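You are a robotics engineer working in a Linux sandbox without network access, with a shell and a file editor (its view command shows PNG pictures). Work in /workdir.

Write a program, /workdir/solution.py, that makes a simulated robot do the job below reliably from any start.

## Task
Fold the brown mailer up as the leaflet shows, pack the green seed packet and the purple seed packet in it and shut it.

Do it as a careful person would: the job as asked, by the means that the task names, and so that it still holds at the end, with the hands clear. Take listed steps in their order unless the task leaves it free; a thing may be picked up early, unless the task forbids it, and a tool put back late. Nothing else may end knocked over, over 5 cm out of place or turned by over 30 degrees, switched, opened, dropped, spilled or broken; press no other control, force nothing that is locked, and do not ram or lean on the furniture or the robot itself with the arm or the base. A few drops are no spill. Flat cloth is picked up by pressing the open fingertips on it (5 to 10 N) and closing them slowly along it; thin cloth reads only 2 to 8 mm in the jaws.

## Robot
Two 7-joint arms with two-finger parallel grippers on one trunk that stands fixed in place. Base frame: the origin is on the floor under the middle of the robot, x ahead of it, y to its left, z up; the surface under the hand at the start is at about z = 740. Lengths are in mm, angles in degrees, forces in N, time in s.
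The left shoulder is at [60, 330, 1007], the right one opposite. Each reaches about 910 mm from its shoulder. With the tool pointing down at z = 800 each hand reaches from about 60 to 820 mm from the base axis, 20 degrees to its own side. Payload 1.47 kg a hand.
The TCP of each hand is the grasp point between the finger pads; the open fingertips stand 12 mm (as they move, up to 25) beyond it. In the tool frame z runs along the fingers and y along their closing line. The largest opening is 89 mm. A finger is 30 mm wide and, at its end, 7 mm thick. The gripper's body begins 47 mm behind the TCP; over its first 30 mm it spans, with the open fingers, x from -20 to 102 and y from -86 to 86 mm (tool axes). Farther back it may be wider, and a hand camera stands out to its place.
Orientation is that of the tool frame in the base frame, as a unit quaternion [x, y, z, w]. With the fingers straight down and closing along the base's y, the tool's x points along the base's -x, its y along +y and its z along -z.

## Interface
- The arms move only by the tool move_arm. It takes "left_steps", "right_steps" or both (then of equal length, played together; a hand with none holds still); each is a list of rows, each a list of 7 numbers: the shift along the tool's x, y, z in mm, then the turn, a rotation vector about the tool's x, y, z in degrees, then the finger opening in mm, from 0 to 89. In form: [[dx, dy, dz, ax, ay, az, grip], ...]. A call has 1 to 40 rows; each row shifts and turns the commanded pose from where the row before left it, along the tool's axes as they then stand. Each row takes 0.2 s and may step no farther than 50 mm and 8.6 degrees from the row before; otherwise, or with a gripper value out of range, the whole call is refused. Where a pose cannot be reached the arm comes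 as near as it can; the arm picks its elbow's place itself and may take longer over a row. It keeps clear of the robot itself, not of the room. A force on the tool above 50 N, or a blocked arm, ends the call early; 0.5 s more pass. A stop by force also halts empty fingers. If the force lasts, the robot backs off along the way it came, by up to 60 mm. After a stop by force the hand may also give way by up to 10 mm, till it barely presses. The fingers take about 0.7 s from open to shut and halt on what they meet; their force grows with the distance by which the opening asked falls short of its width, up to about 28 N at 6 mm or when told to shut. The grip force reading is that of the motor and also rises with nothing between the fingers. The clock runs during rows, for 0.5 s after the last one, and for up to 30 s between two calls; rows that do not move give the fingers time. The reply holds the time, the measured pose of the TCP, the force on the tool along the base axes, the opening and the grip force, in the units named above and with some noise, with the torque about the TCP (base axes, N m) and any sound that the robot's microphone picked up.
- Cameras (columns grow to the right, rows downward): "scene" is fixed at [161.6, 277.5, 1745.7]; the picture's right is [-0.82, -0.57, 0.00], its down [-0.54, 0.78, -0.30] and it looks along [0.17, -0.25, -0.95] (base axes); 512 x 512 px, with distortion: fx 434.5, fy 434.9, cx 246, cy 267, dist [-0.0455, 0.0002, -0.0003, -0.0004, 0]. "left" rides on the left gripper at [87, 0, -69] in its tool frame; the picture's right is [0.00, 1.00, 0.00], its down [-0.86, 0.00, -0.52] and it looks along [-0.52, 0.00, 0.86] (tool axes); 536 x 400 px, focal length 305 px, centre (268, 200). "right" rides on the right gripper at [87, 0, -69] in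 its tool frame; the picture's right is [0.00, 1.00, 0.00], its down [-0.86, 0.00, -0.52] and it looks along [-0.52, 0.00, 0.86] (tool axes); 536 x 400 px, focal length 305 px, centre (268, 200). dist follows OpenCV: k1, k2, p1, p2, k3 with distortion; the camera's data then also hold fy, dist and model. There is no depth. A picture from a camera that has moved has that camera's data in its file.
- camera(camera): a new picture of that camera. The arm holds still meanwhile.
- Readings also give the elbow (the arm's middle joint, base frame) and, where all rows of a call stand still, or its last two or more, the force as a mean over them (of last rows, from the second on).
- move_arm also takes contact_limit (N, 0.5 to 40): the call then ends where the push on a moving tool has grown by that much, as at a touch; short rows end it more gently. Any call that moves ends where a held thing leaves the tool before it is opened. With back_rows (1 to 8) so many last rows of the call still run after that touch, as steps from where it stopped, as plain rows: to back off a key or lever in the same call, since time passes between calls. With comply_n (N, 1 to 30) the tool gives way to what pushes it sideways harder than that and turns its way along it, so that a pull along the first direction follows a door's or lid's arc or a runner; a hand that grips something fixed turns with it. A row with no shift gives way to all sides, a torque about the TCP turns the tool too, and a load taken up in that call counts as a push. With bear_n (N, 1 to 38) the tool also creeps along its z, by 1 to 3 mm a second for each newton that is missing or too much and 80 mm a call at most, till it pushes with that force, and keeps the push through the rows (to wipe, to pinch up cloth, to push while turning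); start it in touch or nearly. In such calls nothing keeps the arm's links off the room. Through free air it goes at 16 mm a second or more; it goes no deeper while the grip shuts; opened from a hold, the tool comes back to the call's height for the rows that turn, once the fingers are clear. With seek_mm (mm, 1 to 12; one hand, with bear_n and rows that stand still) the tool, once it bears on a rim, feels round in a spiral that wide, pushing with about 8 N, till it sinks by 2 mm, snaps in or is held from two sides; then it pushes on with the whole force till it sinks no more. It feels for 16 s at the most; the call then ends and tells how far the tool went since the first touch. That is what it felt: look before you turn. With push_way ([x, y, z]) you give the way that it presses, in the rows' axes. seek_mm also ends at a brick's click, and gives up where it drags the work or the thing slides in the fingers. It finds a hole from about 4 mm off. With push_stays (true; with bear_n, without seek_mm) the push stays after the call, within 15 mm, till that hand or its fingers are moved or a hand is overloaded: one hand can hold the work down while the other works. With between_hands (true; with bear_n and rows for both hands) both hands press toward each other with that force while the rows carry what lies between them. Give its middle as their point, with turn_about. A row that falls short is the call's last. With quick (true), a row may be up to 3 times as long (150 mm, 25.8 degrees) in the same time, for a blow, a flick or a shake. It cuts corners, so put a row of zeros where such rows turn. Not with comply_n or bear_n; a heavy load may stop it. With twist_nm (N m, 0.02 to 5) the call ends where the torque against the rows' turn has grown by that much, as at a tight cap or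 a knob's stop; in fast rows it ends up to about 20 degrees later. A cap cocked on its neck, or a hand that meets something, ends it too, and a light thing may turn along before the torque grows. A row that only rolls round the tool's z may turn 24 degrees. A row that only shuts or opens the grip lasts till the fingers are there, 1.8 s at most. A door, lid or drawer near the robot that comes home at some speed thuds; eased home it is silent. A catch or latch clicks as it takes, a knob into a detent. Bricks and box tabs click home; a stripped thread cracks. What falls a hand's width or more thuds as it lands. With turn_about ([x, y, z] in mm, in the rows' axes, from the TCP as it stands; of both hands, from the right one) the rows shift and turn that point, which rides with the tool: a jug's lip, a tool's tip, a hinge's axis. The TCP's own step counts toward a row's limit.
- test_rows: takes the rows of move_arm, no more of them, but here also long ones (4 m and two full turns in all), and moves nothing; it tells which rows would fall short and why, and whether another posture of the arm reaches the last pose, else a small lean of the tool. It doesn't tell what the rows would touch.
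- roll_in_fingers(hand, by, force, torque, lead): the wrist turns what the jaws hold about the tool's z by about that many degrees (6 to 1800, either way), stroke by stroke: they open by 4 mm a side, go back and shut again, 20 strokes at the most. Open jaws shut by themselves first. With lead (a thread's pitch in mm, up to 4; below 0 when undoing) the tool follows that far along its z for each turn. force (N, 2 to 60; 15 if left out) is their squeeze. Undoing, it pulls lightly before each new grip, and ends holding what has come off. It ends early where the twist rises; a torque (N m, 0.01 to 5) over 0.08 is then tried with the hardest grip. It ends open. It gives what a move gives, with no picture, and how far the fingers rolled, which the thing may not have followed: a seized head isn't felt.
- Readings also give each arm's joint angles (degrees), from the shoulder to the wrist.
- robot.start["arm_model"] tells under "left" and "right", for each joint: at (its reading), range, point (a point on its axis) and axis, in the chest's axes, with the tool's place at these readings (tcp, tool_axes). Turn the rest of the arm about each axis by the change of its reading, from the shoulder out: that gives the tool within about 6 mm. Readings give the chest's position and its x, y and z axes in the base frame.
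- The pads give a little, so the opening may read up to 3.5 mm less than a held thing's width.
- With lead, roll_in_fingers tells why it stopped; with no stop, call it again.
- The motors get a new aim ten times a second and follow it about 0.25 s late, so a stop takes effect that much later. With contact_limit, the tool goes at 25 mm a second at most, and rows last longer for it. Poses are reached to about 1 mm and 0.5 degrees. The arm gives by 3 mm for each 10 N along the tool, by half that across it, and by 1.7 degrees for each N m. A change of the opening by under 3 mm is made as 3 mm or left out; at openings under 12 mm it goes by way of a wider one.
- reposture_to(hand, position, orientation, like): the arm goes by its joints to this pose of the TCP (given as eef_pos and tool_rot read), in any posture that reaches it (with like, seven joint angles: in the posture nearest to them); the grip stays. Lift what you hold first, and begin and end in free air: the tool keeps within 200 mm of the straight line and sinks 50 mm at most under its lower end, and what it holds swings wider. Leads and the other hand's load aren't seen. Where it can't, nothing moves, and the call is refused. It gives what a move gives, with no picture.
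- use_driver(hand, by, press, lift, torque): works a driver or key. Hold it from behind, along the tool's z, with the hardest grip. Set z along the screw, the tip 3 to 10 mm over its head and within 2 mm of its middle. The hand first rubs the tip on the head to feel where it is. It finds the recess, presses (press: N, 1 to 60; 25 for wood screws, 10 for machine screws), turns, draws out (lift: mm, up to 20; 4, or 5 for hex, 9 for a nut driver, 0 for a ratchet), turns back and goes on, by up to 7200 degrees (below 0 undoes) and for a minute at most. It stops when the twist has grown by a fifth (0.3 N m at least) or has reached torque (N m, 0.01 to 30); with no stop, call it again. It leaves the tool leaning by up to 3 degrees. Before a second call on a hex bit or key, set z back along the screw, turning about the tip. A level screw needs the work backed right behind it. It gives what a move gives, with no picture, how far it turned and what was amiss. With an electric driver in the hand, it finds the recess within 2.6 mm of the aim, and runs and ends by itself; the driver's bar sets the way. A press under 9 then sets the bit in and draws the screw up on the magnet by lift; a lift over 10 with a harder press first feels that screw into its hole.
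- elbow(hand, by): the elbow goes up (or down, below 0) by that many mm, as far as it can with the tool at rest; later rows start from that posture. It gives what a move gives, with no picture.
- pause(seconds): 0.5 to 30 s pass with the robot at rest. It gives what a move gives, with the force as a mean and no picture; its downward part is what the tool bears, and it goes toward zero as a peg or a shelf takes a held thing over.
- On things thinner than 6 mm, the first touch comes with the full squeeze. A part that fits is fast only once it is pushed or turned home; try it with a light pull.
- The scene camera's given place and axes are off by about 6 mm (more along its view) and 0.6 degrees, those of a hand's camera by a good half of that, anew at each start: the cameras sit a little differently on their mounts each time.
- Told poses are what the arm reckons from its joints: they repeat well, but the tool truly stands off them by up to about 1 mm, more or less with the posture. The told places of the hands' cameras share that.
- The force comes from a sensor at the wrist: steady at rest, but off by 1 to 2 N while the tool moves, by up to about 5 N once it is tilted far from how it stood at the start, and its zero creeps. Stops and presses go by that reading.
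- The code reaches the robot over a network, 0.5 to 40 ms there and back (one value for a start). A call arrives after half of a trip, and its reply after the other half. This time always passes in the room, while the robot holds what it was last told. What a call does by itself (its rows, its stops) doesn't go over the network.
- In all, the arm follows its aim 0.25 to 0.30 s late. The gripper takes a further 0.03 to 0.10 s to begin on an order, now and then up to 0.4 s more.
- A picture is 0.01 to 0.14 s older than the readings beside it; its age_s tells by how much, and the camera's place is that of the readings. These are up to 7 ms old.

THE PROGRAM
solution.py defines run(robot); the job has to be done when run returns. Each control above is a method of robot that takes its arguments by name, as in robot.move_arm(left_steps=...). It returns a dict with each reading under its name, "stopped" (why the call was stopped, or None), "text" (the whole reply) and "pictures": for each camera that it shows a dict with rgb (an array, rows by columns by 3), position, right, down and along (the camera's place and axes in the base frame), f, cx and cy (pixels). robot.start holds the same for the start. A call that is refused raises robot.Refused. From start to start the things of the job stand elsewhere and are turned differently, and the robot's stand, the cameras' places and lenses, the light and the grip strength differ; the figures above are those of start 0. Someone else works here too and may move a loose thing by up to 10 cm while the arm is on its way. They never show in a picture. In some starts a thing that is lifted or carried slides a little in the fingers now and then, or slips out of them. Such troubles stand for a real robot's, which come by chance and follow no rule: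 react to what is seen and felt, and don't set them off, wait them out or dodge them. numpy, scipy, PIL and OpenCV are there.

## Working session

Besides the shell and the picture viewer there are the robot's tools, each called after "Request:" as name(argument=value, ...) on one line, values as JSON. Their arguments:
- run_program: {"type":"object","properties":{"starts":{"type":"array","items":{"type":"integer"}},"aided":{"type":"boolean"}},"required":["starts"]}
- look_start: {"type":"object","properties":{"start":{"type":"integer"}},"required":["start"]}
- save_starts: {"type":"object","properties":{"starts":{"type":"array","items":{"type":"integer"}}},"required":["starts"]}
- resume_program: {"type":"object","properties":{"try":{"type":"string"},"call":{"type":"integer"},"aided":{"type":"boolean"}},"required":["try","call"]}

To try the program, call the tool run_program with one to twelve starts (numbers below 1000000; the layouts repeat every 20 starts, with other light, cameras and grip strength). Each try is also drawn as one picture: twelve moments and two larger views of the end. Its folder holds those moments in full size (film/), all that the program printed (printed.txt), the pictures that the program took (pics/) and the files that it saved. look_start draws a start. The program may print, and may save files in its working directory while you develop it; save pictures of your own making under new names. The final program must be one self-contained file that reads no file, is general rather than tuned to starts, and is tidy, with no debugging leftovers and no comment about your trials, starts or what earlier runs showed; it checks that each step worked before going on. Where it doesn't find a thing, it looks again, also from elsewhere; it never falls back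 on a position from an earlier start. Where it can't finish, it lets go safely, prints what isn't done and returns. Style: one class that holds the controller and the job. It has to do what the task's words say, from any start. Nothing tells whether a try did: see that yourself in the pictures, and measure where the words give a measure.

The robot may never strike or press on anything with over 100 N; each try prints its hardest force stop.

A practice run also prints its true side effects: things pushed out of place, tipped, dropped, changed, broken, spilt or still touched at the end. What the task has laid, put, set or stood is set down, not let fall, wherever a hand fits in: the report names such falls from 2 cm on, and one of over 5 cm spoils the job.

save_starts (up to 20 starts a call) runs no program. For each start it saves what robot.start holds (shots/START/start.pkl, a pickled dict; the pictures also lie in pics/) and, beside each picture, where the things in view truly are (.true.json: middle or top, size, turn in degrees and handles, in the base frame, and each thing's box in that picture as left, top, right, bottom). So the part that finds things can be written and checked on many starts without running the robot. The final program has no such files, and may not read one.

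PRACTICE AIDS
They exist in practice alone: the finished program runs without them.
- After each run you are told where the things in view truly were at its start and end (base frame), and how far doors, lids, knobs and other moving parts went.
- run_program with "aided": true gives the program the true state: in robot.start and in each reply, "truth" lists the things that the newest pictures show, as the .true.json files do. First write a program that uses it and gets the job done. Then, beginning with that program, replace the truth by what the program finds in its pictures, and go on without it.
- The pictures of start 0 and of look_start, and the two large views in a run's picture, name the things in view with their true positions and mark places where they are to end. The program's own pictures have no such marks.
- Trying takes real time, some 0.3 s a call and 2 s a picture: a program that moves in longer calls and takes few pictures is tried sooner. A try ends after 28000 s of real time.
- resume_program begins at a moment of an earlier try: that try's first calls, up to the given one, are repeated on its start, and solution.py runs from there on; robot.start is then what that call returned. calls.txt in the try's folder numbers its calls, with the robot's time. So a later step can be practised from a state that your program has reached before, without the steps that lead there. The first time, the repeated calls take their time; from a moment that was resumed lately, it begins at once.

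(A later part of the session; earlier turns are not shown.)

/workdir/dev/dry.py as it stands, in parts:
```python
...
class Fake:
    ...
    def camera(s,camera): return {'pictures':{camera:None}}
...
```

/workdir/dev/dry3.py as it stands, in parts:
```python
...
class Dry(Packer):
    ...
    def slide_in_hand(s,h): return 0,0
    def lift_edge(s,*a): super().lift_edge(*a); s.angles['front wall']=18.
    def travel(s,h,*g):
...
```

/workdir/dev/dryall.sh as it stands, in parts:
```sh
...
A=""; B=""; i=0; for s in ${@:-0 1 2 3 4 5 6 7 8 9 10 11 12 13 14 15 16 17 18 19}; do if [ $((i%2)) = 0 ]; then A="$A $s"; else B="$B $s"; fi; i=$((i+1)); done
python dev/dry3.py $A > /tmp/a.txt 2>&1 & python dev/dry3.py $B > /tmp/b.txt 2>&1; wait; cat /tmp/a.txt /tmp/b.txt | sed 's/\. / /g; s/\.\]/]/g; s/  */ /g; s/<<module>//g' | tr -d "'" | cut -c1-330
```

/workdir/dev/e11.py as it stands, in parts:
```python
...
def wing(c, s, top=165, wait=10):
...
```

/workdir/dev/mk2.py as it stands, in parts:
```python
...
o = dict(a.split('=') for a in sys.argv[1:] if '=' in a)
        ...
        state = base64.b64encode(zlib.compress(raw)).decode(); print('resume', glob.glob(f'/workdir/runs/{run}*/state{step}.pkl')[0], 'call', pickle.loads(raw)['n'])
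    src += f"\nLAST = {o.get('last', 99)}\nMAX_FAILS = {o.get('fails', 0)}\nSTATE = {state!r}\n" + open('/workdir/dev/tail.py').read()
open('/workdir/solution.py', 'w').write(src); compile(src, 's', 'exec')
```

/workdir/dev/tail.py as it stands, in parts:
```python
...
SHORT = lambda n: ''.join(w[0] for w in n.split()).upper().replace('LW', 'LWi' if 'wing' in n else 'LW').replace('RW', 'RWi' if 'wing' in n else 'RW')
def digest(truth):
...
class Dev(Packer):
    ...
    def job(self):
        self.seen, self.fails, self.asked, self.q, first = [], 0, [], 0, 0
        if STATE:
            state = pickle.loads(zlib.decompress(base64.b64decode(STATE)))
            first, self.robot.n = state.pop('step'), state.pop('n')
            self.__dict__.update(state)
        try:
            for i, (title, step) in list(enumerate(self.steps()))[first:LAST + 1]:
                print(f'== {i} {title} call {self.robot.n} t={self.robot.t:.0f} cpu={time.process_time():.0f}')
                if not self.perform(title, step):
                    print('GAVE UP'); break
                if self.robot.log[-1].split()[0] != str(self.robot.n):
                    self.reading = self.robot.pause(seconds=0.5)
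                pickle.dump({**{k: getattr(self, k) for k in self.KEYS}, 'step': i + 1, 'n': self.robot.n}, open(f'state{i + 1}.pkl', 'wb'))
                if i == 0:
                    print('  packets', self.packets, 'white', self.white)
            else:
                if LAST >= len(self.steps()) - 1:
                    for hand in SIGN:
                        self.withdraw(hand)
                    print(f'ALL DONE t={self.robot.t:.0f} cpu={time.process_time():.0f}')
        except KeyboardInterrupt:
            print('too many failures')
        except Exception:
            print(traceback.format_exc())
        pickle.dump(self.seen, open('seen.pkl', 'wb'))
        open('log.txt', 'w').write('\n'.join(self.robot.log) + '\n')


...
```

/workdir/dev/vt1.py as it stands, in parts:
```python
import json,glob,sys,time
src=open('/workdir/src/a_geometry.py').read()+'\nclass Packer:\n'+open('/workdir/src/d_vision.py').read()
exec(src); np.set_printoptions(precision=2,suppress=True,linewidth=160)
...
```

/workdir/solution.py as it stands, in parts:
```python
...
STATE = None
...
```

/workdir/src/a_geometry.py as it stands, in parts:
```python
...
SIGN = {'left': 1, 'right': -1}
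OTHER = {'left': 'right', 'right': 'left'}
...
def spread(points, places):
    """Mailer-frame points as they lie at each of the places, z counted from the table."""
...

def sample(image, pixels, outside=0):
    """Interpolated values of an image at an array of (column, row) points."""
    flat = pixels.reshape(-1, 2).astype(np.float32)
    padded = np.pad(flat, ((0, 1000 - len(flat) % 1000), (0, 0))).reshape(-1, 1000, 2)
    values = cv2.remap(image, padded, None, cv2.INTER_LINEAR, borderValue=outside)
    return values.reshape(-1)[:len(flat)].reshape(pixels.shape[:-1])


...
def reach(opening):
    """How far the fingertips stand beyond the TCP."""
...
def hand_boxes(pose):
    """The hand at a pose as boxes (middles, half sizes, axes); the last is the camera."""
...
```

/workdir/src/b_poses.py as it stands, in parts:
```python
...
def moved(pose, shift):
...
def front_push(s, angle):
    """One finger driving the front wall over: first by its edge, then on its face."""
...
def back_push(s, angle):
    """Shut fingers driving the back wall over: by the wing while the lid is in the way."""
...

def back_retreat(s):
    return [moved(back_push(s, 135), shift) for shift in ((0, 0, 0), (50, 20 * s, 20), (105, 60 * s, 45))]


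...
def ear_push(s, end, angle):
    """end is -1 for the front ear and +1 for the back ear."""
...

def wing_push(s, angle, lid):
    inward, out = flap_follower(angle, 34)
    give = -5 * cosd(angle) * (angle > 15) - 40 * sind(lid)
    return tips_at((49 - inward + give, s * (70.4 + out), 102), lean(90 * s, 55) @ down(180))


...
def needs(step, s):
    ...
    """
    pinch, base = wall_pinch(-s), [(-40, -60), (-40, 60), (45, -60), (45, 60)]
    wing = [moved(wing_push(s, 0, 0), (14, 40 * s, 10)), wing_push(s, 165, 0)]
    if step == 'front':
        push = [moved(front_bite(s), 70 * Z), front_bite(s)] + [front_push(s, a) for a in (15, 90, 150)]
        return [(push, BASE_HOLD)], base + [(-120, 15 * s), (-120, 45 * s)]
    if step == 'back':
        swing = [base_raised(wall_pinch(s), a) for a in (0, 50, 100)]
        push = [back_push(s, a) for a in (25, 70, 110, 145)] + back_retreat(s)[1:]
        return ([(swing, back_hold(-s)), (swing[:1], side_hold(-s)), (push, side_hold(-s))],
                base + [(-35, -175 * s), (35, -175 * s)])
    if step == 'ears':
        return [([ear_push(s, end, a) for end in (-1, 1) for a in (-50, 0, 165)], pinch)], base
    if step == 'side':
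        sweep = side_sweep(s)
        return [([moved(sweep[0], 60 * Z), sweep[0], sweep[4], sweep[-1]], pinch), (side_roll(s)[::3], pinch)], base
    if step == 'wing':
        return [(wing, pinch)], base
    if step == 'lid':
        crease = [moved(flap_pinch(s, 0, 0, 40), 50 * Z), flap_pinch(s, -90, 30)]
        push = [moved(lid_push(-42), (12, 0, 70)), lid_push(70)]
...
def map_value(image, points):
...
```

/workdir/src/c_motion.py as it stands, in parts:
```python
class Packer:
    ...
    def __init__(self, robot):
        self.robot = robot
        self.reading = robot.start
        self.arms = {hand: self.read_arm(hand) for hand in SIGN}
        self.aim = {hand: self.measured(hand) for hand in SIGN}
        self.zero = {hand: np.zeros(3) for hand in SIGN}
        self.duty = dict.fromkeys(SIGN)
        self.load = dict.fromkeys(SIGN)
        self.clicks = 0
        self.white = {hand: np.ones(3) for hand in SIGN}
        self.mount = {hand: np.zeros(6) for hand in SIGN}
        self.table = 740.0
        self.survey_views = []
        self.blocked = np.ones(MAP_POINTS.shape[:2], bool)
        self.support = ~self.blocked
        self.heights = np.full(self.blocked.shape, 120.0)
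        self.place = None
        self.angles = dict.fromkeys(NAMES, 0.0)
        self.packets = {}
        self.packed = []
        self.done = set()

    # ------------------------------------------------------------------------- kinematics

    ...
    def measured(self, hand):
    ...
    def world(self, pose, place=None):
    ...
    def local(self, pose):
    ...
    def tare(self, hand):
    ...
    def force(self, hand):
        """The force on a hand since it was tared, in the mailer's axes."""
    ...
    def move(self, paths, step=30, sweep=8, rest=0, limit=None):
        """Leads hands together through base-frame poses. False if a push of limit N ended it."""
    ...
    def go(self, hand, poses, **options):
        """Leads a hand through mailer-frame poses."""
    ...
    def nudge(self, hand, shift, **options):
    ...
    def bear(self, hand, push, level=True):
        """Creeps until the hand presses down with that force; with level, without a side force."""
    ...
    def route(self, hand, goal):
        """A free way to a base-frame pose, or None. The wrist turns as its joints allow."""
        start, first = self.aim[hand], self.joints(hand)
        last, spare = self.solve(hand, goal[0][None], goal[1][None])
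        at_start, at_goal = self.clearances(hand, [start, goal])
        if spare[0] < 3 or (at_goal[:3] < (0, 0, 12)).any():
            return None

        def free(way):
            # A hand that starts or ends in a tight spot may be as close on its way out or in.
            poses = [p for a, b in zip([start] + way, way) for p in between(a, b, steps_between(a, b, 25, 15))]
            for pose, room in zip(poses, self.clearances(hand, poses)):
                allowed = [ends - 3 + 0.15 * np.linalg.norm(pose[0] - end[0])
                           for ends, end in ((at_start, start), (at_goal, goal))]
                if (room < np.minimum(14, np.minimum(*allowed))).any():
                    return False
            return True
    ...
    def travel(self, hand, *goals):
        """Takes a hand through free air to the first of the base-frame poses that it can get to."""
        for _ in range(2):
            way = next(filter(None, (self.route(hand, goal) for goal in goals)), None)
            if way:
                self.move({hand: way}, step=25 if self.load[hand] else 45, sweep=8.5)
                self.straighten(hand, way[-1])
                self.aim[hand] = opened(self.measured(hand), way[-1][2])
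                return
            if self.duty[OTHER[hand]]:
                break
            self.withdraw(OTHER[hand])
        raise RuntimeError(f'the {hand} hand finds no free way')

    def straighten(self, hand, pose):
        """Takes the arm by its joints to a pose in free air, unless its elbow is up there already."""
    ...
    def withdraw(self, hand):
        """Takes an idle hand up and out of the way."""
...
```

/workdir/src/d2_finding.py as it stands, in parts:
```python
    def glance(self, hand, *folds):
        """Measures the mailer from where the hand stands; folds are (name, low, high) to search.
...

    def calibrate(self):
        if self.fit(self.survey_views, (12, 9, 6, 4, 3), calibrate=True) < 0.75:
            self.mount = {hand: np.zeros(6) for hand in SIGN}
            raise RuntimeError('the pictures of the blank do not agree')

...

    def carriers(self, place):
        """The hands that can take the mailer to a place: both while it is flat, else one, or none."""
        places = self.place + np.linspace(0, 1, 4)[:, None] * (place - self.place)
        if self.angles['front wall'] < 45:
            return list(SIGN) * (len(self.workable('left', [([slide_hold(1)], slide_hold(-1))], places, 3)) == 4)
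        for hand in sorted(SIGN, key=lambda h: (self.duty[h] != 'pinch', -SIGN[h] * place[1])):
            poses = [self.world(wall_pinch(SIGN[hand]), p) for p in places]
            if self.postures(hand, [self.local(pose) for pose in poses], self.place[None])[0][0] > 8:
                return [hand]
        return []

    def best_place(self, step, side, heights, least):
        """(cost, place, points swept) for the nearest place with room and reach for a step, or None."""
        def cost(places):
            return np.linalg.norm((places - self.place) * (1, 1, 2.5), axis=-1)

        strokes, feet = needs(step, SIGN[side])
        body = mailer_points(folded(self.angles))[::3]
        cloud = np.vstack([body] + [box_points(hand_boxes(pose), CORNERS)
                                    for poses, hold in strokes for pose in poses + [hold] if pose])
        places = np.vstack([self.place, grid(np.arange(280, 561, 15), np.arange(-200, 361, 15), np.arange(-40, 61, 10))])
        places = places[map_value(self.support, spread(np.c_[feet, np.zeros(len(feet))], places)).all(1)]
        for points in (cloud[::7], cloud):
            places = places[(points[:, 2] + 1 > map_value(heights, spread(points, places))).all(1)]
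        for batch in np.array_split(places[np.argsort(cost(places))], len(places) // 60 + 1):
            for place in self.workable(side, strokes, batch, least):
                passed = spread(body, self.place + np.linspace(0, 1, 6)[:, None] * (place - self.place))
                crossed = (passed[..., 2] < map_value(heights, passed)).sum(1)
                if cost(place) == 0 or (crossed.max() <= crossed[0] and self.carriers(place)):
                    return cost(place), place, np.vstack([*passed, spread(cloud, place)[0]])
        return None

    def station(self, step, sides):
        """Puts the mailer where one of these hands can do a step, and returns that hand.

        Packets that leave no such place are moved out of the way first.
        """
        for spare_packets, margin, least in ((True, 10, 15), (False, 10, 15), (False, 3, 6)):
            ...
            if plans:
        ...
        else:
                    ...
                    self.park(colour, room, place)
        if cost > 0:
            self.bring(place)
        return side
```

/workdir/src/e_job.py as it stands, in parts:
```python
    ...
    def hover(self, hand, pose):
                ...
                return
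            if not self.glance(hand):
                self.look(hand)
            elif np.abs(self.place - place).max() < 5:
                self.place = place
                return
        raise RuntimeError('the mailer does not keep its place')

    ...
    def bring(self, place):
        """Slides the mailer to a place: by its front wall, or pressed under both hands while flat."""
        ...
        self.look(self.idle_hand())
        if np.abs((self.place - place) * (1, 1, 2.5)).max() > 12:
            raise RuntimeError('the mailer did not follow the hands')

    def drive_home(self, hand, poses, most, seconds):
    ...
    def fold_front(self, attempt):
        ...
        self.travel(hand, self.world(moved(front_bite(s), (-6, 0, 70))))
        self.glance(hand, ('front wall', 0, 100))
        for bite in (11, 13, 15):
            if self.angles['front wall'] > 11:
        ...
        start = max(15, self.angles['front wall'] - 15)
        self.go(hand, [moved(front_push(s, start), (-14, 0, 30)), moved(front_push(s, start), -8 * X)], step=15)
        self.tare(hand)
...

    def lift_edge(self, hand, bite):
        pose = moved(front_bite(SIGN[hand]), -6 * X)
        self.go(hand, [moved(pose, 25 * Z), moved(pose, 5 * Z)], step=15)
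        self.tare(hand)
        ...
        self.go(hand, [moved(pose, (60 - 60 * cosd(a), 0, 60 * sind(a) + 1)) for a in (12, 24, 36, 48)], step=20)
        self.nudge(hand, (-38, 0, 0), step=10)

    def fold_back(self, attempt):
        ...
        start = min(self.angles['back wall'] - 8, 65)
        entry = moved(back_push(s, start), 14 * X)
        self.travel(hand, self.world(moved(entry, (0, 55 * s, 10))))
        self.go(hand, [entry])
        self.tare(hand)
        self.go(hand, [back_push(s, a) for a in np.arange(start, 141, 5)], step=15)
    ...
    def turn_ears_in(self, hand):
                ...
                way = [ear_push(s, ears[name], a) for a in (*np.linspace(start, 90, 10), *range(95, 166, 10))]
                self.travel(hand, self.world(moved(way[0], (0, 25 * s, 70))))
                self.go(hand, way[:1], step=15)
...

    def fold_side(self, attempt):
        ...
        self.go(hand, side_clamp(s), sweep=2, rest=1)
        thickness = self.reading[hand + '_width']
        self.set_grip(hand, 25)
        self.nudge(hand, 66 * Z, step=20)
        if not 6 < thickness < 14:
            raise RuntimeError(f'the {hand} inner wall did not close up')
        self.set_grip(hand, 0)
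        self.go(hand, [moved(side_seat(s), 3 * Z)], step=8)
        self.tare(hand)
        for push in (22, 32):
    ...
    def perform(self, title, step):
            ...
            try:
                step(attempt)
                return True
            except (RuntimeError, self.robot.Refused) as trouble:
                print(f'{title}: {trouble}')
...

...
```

```bash
cd /workdir; for r in 028 029 030 031 032; do echo == $r; grep -n "click" runs/${r}_start7/printed.txt | head -3; done; f=$(grep -l click runs/0[23]*_start7/printed.txt | head -3); echo $f; for g in $f; do grep -B16 -A3 -m1 click $g | cut -c1-170; echo; done | head -64
```

```text
== 028
== 029
== 030
10:   > heard: click
== 031
== 032
runs/030_start7/printed.txt runs/033_start7/printed.txt
['stopped', 'text', 'time_s', 'left_eef_pos', 'left_tool_rot', 'left_wrist_force', 'left_wrist_torque', 'left_width', 'left_finger_force', 'left_joint angles', 'left_elbo
389s r tip[ -9.5 -72.6  85.1] e[0.5 0.3 0.1] F[-0.2  0.1  0.4] w0.0 
390s r tip[ -9.8 -72.7  67. ] e[ 0.1  0.2 -0. ] F[ 0.2  0.1 -0.2] w0.0 
settle r 3 tip [-10.  -72.7  65.8] [ 0.2  0.1 -0.2] [0.2 0.1 0.3] [0.3 0.2 1.5] [-0.5 -0.3  3.2]

   T BW=81 FW=90 LBE=80 LFE=72 LOW=1 RBE=90 RFE=90 RIW=106 ROW=90 RWT=73 at=(441.0, 250.0, 741.0, 15.0, 0)
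settle r 4 tip [ -9.7 -71.9  65.1] [-1.3 -1.   5. ] [-2.5 -2.   7.7] [-2.5 -1.8  7.8] [-3.1 -2.7  9.3]

   T FW=89 RBE=91 RIW=101 RWT=78
   > heard: click
settle r 5 tip [ -9.2 -71.   64.2] [-6.9 -4.6 16.8] [-7.6 -5.2 18.2] [-6.  -4.3 17.7] [-6.6 -4.8 18.9]
13.0, -154.0, 1191.1]
right joints allow a turn about the tool's z of: [340.0, -50.0]

   T LBE=91 LFE=92 LIW=29
510s l tip[-16.4  64.2  30.8] e[-0.4 -0.1  0.7] F[-0.4 -0.8  1.3] w38.8 stopped in row 2 (left hand): the held thing left the tool; the comman
510s l tip[-15.8  64.3  30.3] e[0.2 0.  0.2] F[-1.4 -0.9  1.7] w38.4 
   T LIW=44 LOW=89 LWT=98 at=(432.0, 115.0, 742.0, 15.0, 0)
512s l tip[-15.6  69.1  23.4] e[ 0.4 -0.2  0.3] F[-0.3 -0.6  2.2] w31.9 
   T LIW=58 at=(432.0, 115.0, 741.0, 15.0, 0)
513s l tip[-15.2  73.3  23.2] e[0.8 4.2 0.6] F[0.4 9.2 7.1] w13.7 
   T LBE=90 LFE=90 LIW=110 LOW=90 LWT=70 at=(433.0, 112.0, 741.0, 15.0, 0)
514s l tip[-15.1  72.4  22.8] e[ 1.  -1.   4.7] F[-2.3  1.8 11.4] w10.6 
   T 
515s l tip[-14.6  73.3  22.4] e[ 1.4 -1.6  4.3] F[-1.2 -1.2  9.1] w9.1 
   T LIW=108 LWT=72 at=(433.0, 113.0, 742.0, 15.0, 0)
518s l tip[-15.3  74.9  22.4] e[ 0.6 -0.2  4.3] F[-0.3 -0.3  0.3] w25.1 
   T LBE=89 LFE=89 LIW=102 LWT=77 at=(432.0, 115.0, 742.0, 15.0, 0)
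519s l tip[-16.1  74.8  87.5] e[-0.2 -0.2 -0.6] F[-0.4  0.2  0.1] w25.1 
   T LWT=78
   > heard: click
settle l 3 tip [-9.5 72.5 63.2] [-0.  -0.4  1.5] [-2.7  0.2  7.8] [-6.   1.2 15.4] [-8.4  2.7 20.9]
['stopped', 'text', 'time_s', 'chest position', 'chest axes', 'truth', 'pictures']
   T LBE=90 LIW=85 LWT=94 at=(432.0, 115.0, 741.0, 15.0, 0)
```

```bash
cd /workdir; python - <<'E'
p='dev/tail.py'; s=open(p).read()
s=s.replace('''    def calibrate(self):''','''    def move(self, paths, *a, **k):
        r = super().move(paths, *a, **k)
        import inspect
        stack = [f.function for f in inspect.stack(0)[1:9]]
        if PEEK and set(stack) & set(PEEK) and not {'travel', 'withdraw', 'look', 'pinch', 'bring'} & set(stack):
            hand = next(iter(paths))
            self.robot.camera(camera=hand); t = digest(self.robot.truth); self.seen.append(dict(n=self.robot.n, hand=hand, truth=t, hands=[hand_boxes(self.measured(h)) for h in SIGN],
                **pickle.loads(pickle.dumps({k: getattr(self, k) for k in ('place', 'angles', 'mount', 'white', 'table', 'packets', 'packed', 'load')}))))
            now = {SHORT(n): round(a) for n, a in t['angles'].items()}
            if t['place'] is not None:
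                now['at'] = (*np.round(t['place']).astype(int).tolist(), t['tilt'])
            new = {k: v for k, v in now.items() if self.peeked.get(k) != v}; self.peeked.update(now)
            p = self.local(self.measured(hand))
            print(f"    {self.robot.n} {hand[0]} tip{p[0] + p[1][:, 2] * reach(p[2])} w{p[2]:.1f} F{self.force(hand)}", *(f'{k}={v}' for k, v in sorted(new.items())))
        return r

    def calibrate(self):''',1)
s=s.replace("        if STATE:\n            state =","        self.peeked = {}\n        if STATE:\n            state =")
open(p,'w').write(s)
p='dev/mk2.py'; s=open(p).read()
s=s.replace("\\nSTATE = {state!r}","\\nPEEK = {o['peek'].split(',') if 'peek' in o else None}\\nSTATE = {state!r}")
open(p,'w').write(s)

p='src/b_poses.py'; s=open(p).read()
s=s.replace('''def back_retreat(s):''','''def back_entry(s, angle):
    """The way in under the wing."""
    return [moved(back_push(s, angle), shift) for shift in ((14, 55 * s, 10), (14, 0, 0))]


def back_retreat(s):''')
s=s.replace("push = [back_push(s, a) for a in (25, 70, 110, 145)] + back_retreat(s)[1:]","push = back_entry(s, 20) + [back_push(s, a) for a in (70, 110, 145)] + back_retreat(s)[1:]")
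s=s.replace('''def wing_push(''','''def ear_entry(s, end, angle):
    return moved(ear_push(s, end, angle), (0, 25 * s, 70))


def wing_push(''')
s=s.replace("return [([ear_push(s, end, a) for end in (-1, 1) for a in (-50, 0, 165)], pinch)], base",
"return [([ear_entry(s, end, -50), ear_push(s, end, -50), ear_push(s, end, 165)], pinch)\n                for end in (-1, 1)], base")
open(p,'w').write(s)

p='src/c_motion.py'; s=open(p).read()
s=s.replace("        self.done = set()\n","        self.done = set()\n        self.shunned = []\n")
s=s.replace("""            self.withdraw(OTHER[hand])
        raise RuntimeError(f'the {hand} hand finds no free way')""","""            self.withdraw(OTHER[hand])
        if self.place is not None:
            self.shunned.append(self.place)
        raise RuntimeError(f'the {hand} hand finds no free way')""")
open(p,'w').write(s)

p='src/d2_finding.py'; s=open(p).read()
s=s.replace('''        def cost(places):
            return np.linalg.norm((places - self.place) * (1, 1, 2.5), axis=-1)

''','')
s=s.replace('''        for points in (cloud[::7], cloud):''','''        for place in self.shunned:
            places = places[apart(places, place) > 45]
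        for points in (cloud[::7], cloud):''')
s=s.replace("np.argsort(cost(places))","np.argsort(apart(places, self.place))")
a=s.index("                passed = spread(body, self.place"); b=s.index("        return None\n\n    def station(")
s=s[:a]+'''                # On its way the flat blank may turn less than the hands do.
                shares = np.linspace(0, 1, 6)[:, None]
                shares = np.vstack([shares * (1, 1, 1), shares * (0.9, 0.9, 0.6 if self.is_flat() else 1)])
                passed = spread(body, self.place + shares * (place - self.place))
                crossed = (passed[..., 2] < map_value(heights, passed)).sum(1)
                if apart(place, self.place) == 0 or (crossed.max() <= crossed[0] and self.carriers(place)):
                    return apart(place, self.place), place, np.vstack([*passed, spread(cloud, place)[0]])
'''+s[b:]
s=s.replace("        if self.angles['front wall'] < 45:\n            return list","        if self.is_flat():\n            return list")
s=s.replace("    def carriers(self, place):","    def is_flat(self):\n        return self.angles['front wall'] < 45\n\n    def carriers(self, place):")
s=s.replace('''        if cost > 0:
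            self.bring(place)
        return side
''','''        for _ in range(5):
            if cost < 12 or not self.carriers(place):
                break
            self.bring(place)
            cost = apart(self.place, place)
        if cost > 20:
            raise RuntimeError('the mailer does not follow the hands')
        return side
''')
open(p,'w').write(s)
p='src/a_geometry.py'; s=open(p).read()
s=s.replace('''def sample(''','''def apart(places, place):
    """How far places lie from another, a degree counting as much as 2.5 mm."""
    return np.linalg.norm((places - place) * (1, 1, 2.5), axis=-1)


def sample(''')
open(p,'w').write(s)

p='src/e_job.py'; s=open(p).read()
s=s.replace('''        if np.abs((self.place - place) * (1, 1, 2.5)).max() > 12:
            raise RuntimeError('the mailer did not follow the hands')
''','')
a=s.index("        self.glance(hand, ('front wall', 0, 100))\n        for bite"); b=s.index("        self.go(hand, [moved(front_push(s, start), (-14")
s=s[:a]+'''        self.glance(hand)
        if self.angles['front wall'] < 25 and not any(self.lift_edge(hand, bite) for bite in (11, 13, 15)):
            raise RuntimeError('the front wall does not come up')
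        start = max(15, self.angles['front wall'] - 15)
'''+s[b:]
s=s.replace('''    def lift_edge(self, hand, bite):
''','''    def lift_edge(self, hand, bite):
        """True if the edge has stayed on the pad all the way up."""
''')
s=s.replace('''        self.nudge(hand, (-38, 0, 0), step=10)
''','''        lifted = self.force(hand)[0] < -1.2
        self.nudge(hand, (-38, 0, 0), step=10)
        return lifted
''')
s=s.replace('''        entry = moved(back_push(s, start), 14 * X)
        self.travel(hand, self.world(moved(entry, (0, 55 * s, 10))))
        self.go(hand, [entry])
''','''        entry = back_entry(s, start)
        self.travel(hand, self.world(entry[0]))
        self.go(hand, entry[1:])
''')
s=s.replace("self.travel(hand, self.world(moved(way[0], (0, 25 * s, 70))))","self.travel(hand, self.world(ear_entry(s, ears[name], start)))")
s=s.replace('''        thickness = self.reading[hand + '_width']
''','''        thickness = self.reading[hand + '_width']
        self.tare(hand)
        for _ in range(8):
            if self.clicks > clicks or self.force(hand)[2] > 26:
                break
            self.nudge(hand, -2 * Z)
        self.bear(hand, -8, level=False) if 0 else None
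''')
s=s.replace('''                step(attempt)
                return True''','''                step(attempt)
                self.shunned = []
                return True''')
open(p,'w').write(s)
p='dev/dry3.py'; s=open(p).read()
s=s.replace("super().lift_edge(*a); s.angles['front wall']=18.","super().lift_edge(*a); return True")
open(p,'w').write(s)
E
python dev/mk2.py from=045_start3:5 last=6 peek=fold_side
```

```text
resume /workdir/runs/045_start3/state5.pkl call 283
```

Request:
resume_program(try="045_start3", call=283, aided=true)

```text
start 3: the program ran to its end; ended at 639 s after 91 calls; force stops 0; side effects: seed box front is still touched; picture: runs/046_start3/film.png
truly, at the start (base frame, mm): brown mailer middle [352.0, 25.0, 741.0], turned -54.0 degrees; seed packet middle [311.0, -291.0, 749.0], turned 109.0 degrees; brown mailer inside top [355.0, 28.0, 743.0], turned -54.0 degrees; seed packet middle [497.0, -255.0, 749.0], turned 69.0 degrees; drive brush middle [436.0, -373.0, 769.0], turned -90.0 degrees; short brush middle [420.0, -441.0, 769.0], turned -90.0 degrees; roller rest middle [420.0, -406.0, 747.0], turned -90.0 degrees; brusher frame middle [457.0, -593.0, 791.0], turned -90.0 degrees; brusher leaflet middle [694.0, -593.0, 873.0], turned -90.0 degrees; brown mailer back wall middle [417.0, 72.0, 741.0], turned to -0.0 degrees (shut 90.0, open 0.0); brown mailer right back ear middle [472.0, -7.0, 741.0], turned to 0.0 degrees (shut 90.0, open 0.0); brown mailer right outer wall middle [416.0, -63.0, 741.0], turned to -0.0 degrees (shut 90.0, open 0.0); brown mailer left back ear middle [359.0, 149.0, 741.0], turned to 0.0 degrees (shut 90.0, open 0.0); brown mailer front wall middle [288.0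, -21.0, 741.0], turned to 0.0 degrees (shut 90.0, open 0.0); brown mailer lid middle [480.0, 118.0, 741.0], turned to -0.0 degrees (shut 90.0, open 0.0); brown mailer left outer wall middle [288.0, 114.0, 741.0], turned to -0.0 degrees (shut 90.0, open 0.0)
truly, at the end (base frame, mm): brown mailer middle [399.0, 70.0, 742.0], turned -70.0 degrees; seed packet middle [311.0, -291.0, 749.0], turned 109.0 degrees; brown mailer inside top [403.0, 71.0, 743.0], turned -70.0 degrees; seed packet middle [497.0, -255.0, 749.0], turned 69.0 degrees; brown mailer right front ear middle [397.0, -9.0, 771.0], turned to 93.2 degrees (shut 90.0, open 0.0); brown mailer front wall middle [352.0, 53.0, 772.0], turned to 89.7 degrees (shut 90.0, open 0.0); brown mailer right back ear middle [455.0, 11.0, 774.0], turned to 93.1 degrees (shut 90.0, open 0.0); brown mailer right outer wall middle [435.0, -33.0, 742.0], turned to 0.7 degrees (shut 90.0, open 0.0); brown mailer back wall middle [450.0, 88.0, 772.0], turned to 80.2 degrees (shut 90.0, open 0.0); brown mailer tuck flap middle [473.0, 96.0, 922.0], turned to -0.0 degrees (shut 90.0, open 0.0); brown mailer right wall top middle [447.0, -65.0, 742.0], turned to -0.1 degrees (shut 90.0, open 0.0); brown mailer left front ear middle [347.0, 131.0, 771.0], turned to 89.5 degrees (shut 90.0, open 0.0); brown mailer right lid wing middle [492.0, 8.0, 848.0], turned to 0.4 degrees (shut 90.0, open 0.0); brown mailer lid middle [462.0, 92.0, 848.0], turned to 0.4 degrees (shut 90.0, open 0.0); brown mailer left inner wall middle [369.0, 152.0, 805.0], turned to 68.1 degrees (shut 90.0, open 0.0); brown mailer left back ear middle [405.0, 150.0, 774.0], turned to 93.3 degrees (shut 90.0, open 0.0)
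truly, parts that move: brown mailer back wall turns from 90 (shut) to 0 (open) degrees: -0 at the start, -0 to 145.1 on the way, 80.2 at the end; brown mailer right back ear turns from 90 (shut) to 0 (open) degrees: 0 at the start, -20.2 to 158.7 on the way, 93.1 at the end; brown mailer right outer wall turns from 90 (shut) to 0 (open) degrees: -0 at the start, -0.2 to 10 on the way, 0.7 at the end; brown mailer left back ear turns from 90 (shut) to 0 (open) degrees: 0 at the start, -20.2 to 158.5 on the way, 93.3 at the end; brown mailer front wall turns from 90 (shut) to 0 (open) degrees: 0 at the start, 0 to 152.8 on the way, 89.7 at the end; brown mailer lid turns from 90 (shut) to 0 (open) degrees: -0 at the start, -1 to 1.5 on the way, 0.4 at the end; brown mailer left outer wall turns from 90 (shut) to 0 (open) degrees: -0 at the start, -0 to 90.6 on the way, 51.7 at the end; brown mailer right inner wall turns from 90 (shut) to 0 (open) degrees: -0 at the start, -0 to 0.8 on the way, 0.1 at the end
0.1  1.6  4.3] L=0 LBE=94 LIW=24 LR=70 LW=91
    312 l tip[-15.6 173.1 128.2] w0.0 F[ 0.1 -0.3  0.1] BW=78 LIW=9 LR=41 RWi=0 at=(399, 69, 20, 0)
  [314] l sees q=0.83 at [400.2  68.4  20.2] err [ 1.2 -0.6  0.2] LFE=92/96
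    318 l tip[-16.3 177.4  88.4] w60.4 F[ 0.3 -0.4  0.2] LW=51
    320 l tip[-15.8  70.8  58.5] w60.4 F[1.3 0.3 2.8] LBE=95 LIW=24 LR=78 LW=90
    322 l tip[-16.1  68.1  24.9] w32.0 F[ 0.5 -0.6  2.8] LFE=98 LIW=81 LR=74 LW=91
    324 l tip[-15.9  73.9  23.6] w13.2 F[ 0.7 12.9  7. ] LBE=90 LFE=90 LIW=115 LR=64 LW=90 at=(400, 66, 19, 0)
    326 l tip[-16.   72.6  23.1] w9.2 F[-2.1 -0.1 11.8] LIW=117 LR=62
    328 l tip[-16.   72.6  23.1] w9.2 F[0.6 2.4 5. ]
    330 l tip[-15.9  72.7  23.1] w9.2 F[-0.7  4.3 10.4]
    332 l tip[-15.8  72.7  23. ] w9.6 F[-1.8  6.  14.6] LR=63
    334 l tip[-15.8  72.7  22.7] w9.6 F[-3.3  7.6 19.6] LIW=116 LR=64
    336 l tip[-15.2  72.6  20.9] w9.6 F[-3.   7.9 20.2] LIW=115 at=(401, 66, 19, 0)
    338 l tip[-14.8  72.7  18.8] w9.6 F[-3.2  8.2 20. ] LIW=114 LR=66
    340 l tip[-14.6  72.6  16.8] w9.6 F[-1.6  8.9 20.2] BW=79
    342 l tip[-14.   72.7  15.1] w9.6 F[-1.3  8.8 20.1] LIW=112 LR=67
    344 l tip[-14.7  73.9  14.8] w25.2 F[  2.3  -0.8 -11.6] LBE=89 LIW=106 LR=63 LW=89 at=(399, 68, 20, 0)
    346 l tip[-15.6  75.   67.8] w25.2 F[  2.2   0.6 -11.1] LBE=88 LIW=68 LR=44 LW=80 at=(399, 70, 20, 0)
    348 l tip[-15.8  75.   68.4] w0.0 F[  2.5   0.  -11.8] LBE=89 LIW=69 LW=57
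    350 l tip[-10.2  73.6  67.3] w0.0 F[  2.5   0.  -11.6] LIW=70 LR=45 LW=55
    352 l tip[-10.1  72.4  65.8] w0.0 F[-1.4 -0.2  4.8] LBE=91 LIW=71 LW=56
    354 l tip[-9.9 70.9 65.2] w0.0 F[-4.4 -0.4 11.5] LBE=95 LIW=72 LW=57
    356 l tip[-9.8 69.2 64.9] w0.0 F[-5.8 -1.3 16.8] LBE=100 LR=44 LW=59
    358 l tip[-9.8 68.6 64.8] w0.0 F[-7.3 -1.6 18.9] LBE=102 LIW=73
    360 l tip[-9.6 67.7 64.5] w0.0 F[-8.  -1.8 20.8] BW=80 LBE=105 LW=60
    362 l tip[-9.8 66.2 64.4] w0.0 F[-8.4 -3.  25.8] LBE=110 LR=43 LW=62
    364 l tip[-9.6 65.7 64.2] w0.0 F[-9.9 -3.4 27.9] FW=89 LBE=111 LIW=74
    366 l tip[-9.6 64.6 64. ] w0.0 F[-10.2  -3.7  29.4] BW=81 LBE=115 LW=63 at=(399, 70, 19, 0)
    368 l tip[-9.5 64.1 63.9] w0.0 F[-9.6 -4.  29.6] LBE=116 LW=64
    370 l tip[-10.2  73.6  97.3] w0.0 F[-0.2 -0.2 -0.2] BW=80 FW=90 LBE=93 LIW=68 LW=52 at=(399, 70, 20, 0)
  [374] l sees q=0.65 at [399.1  69.8  20. ] err [ 0.1 -0.2 -0. ] LIW=90/68
fold the first side: the left wall stands at 52 degrees only
     check:1358 < fold_side:1534 [374]
too many failures
```

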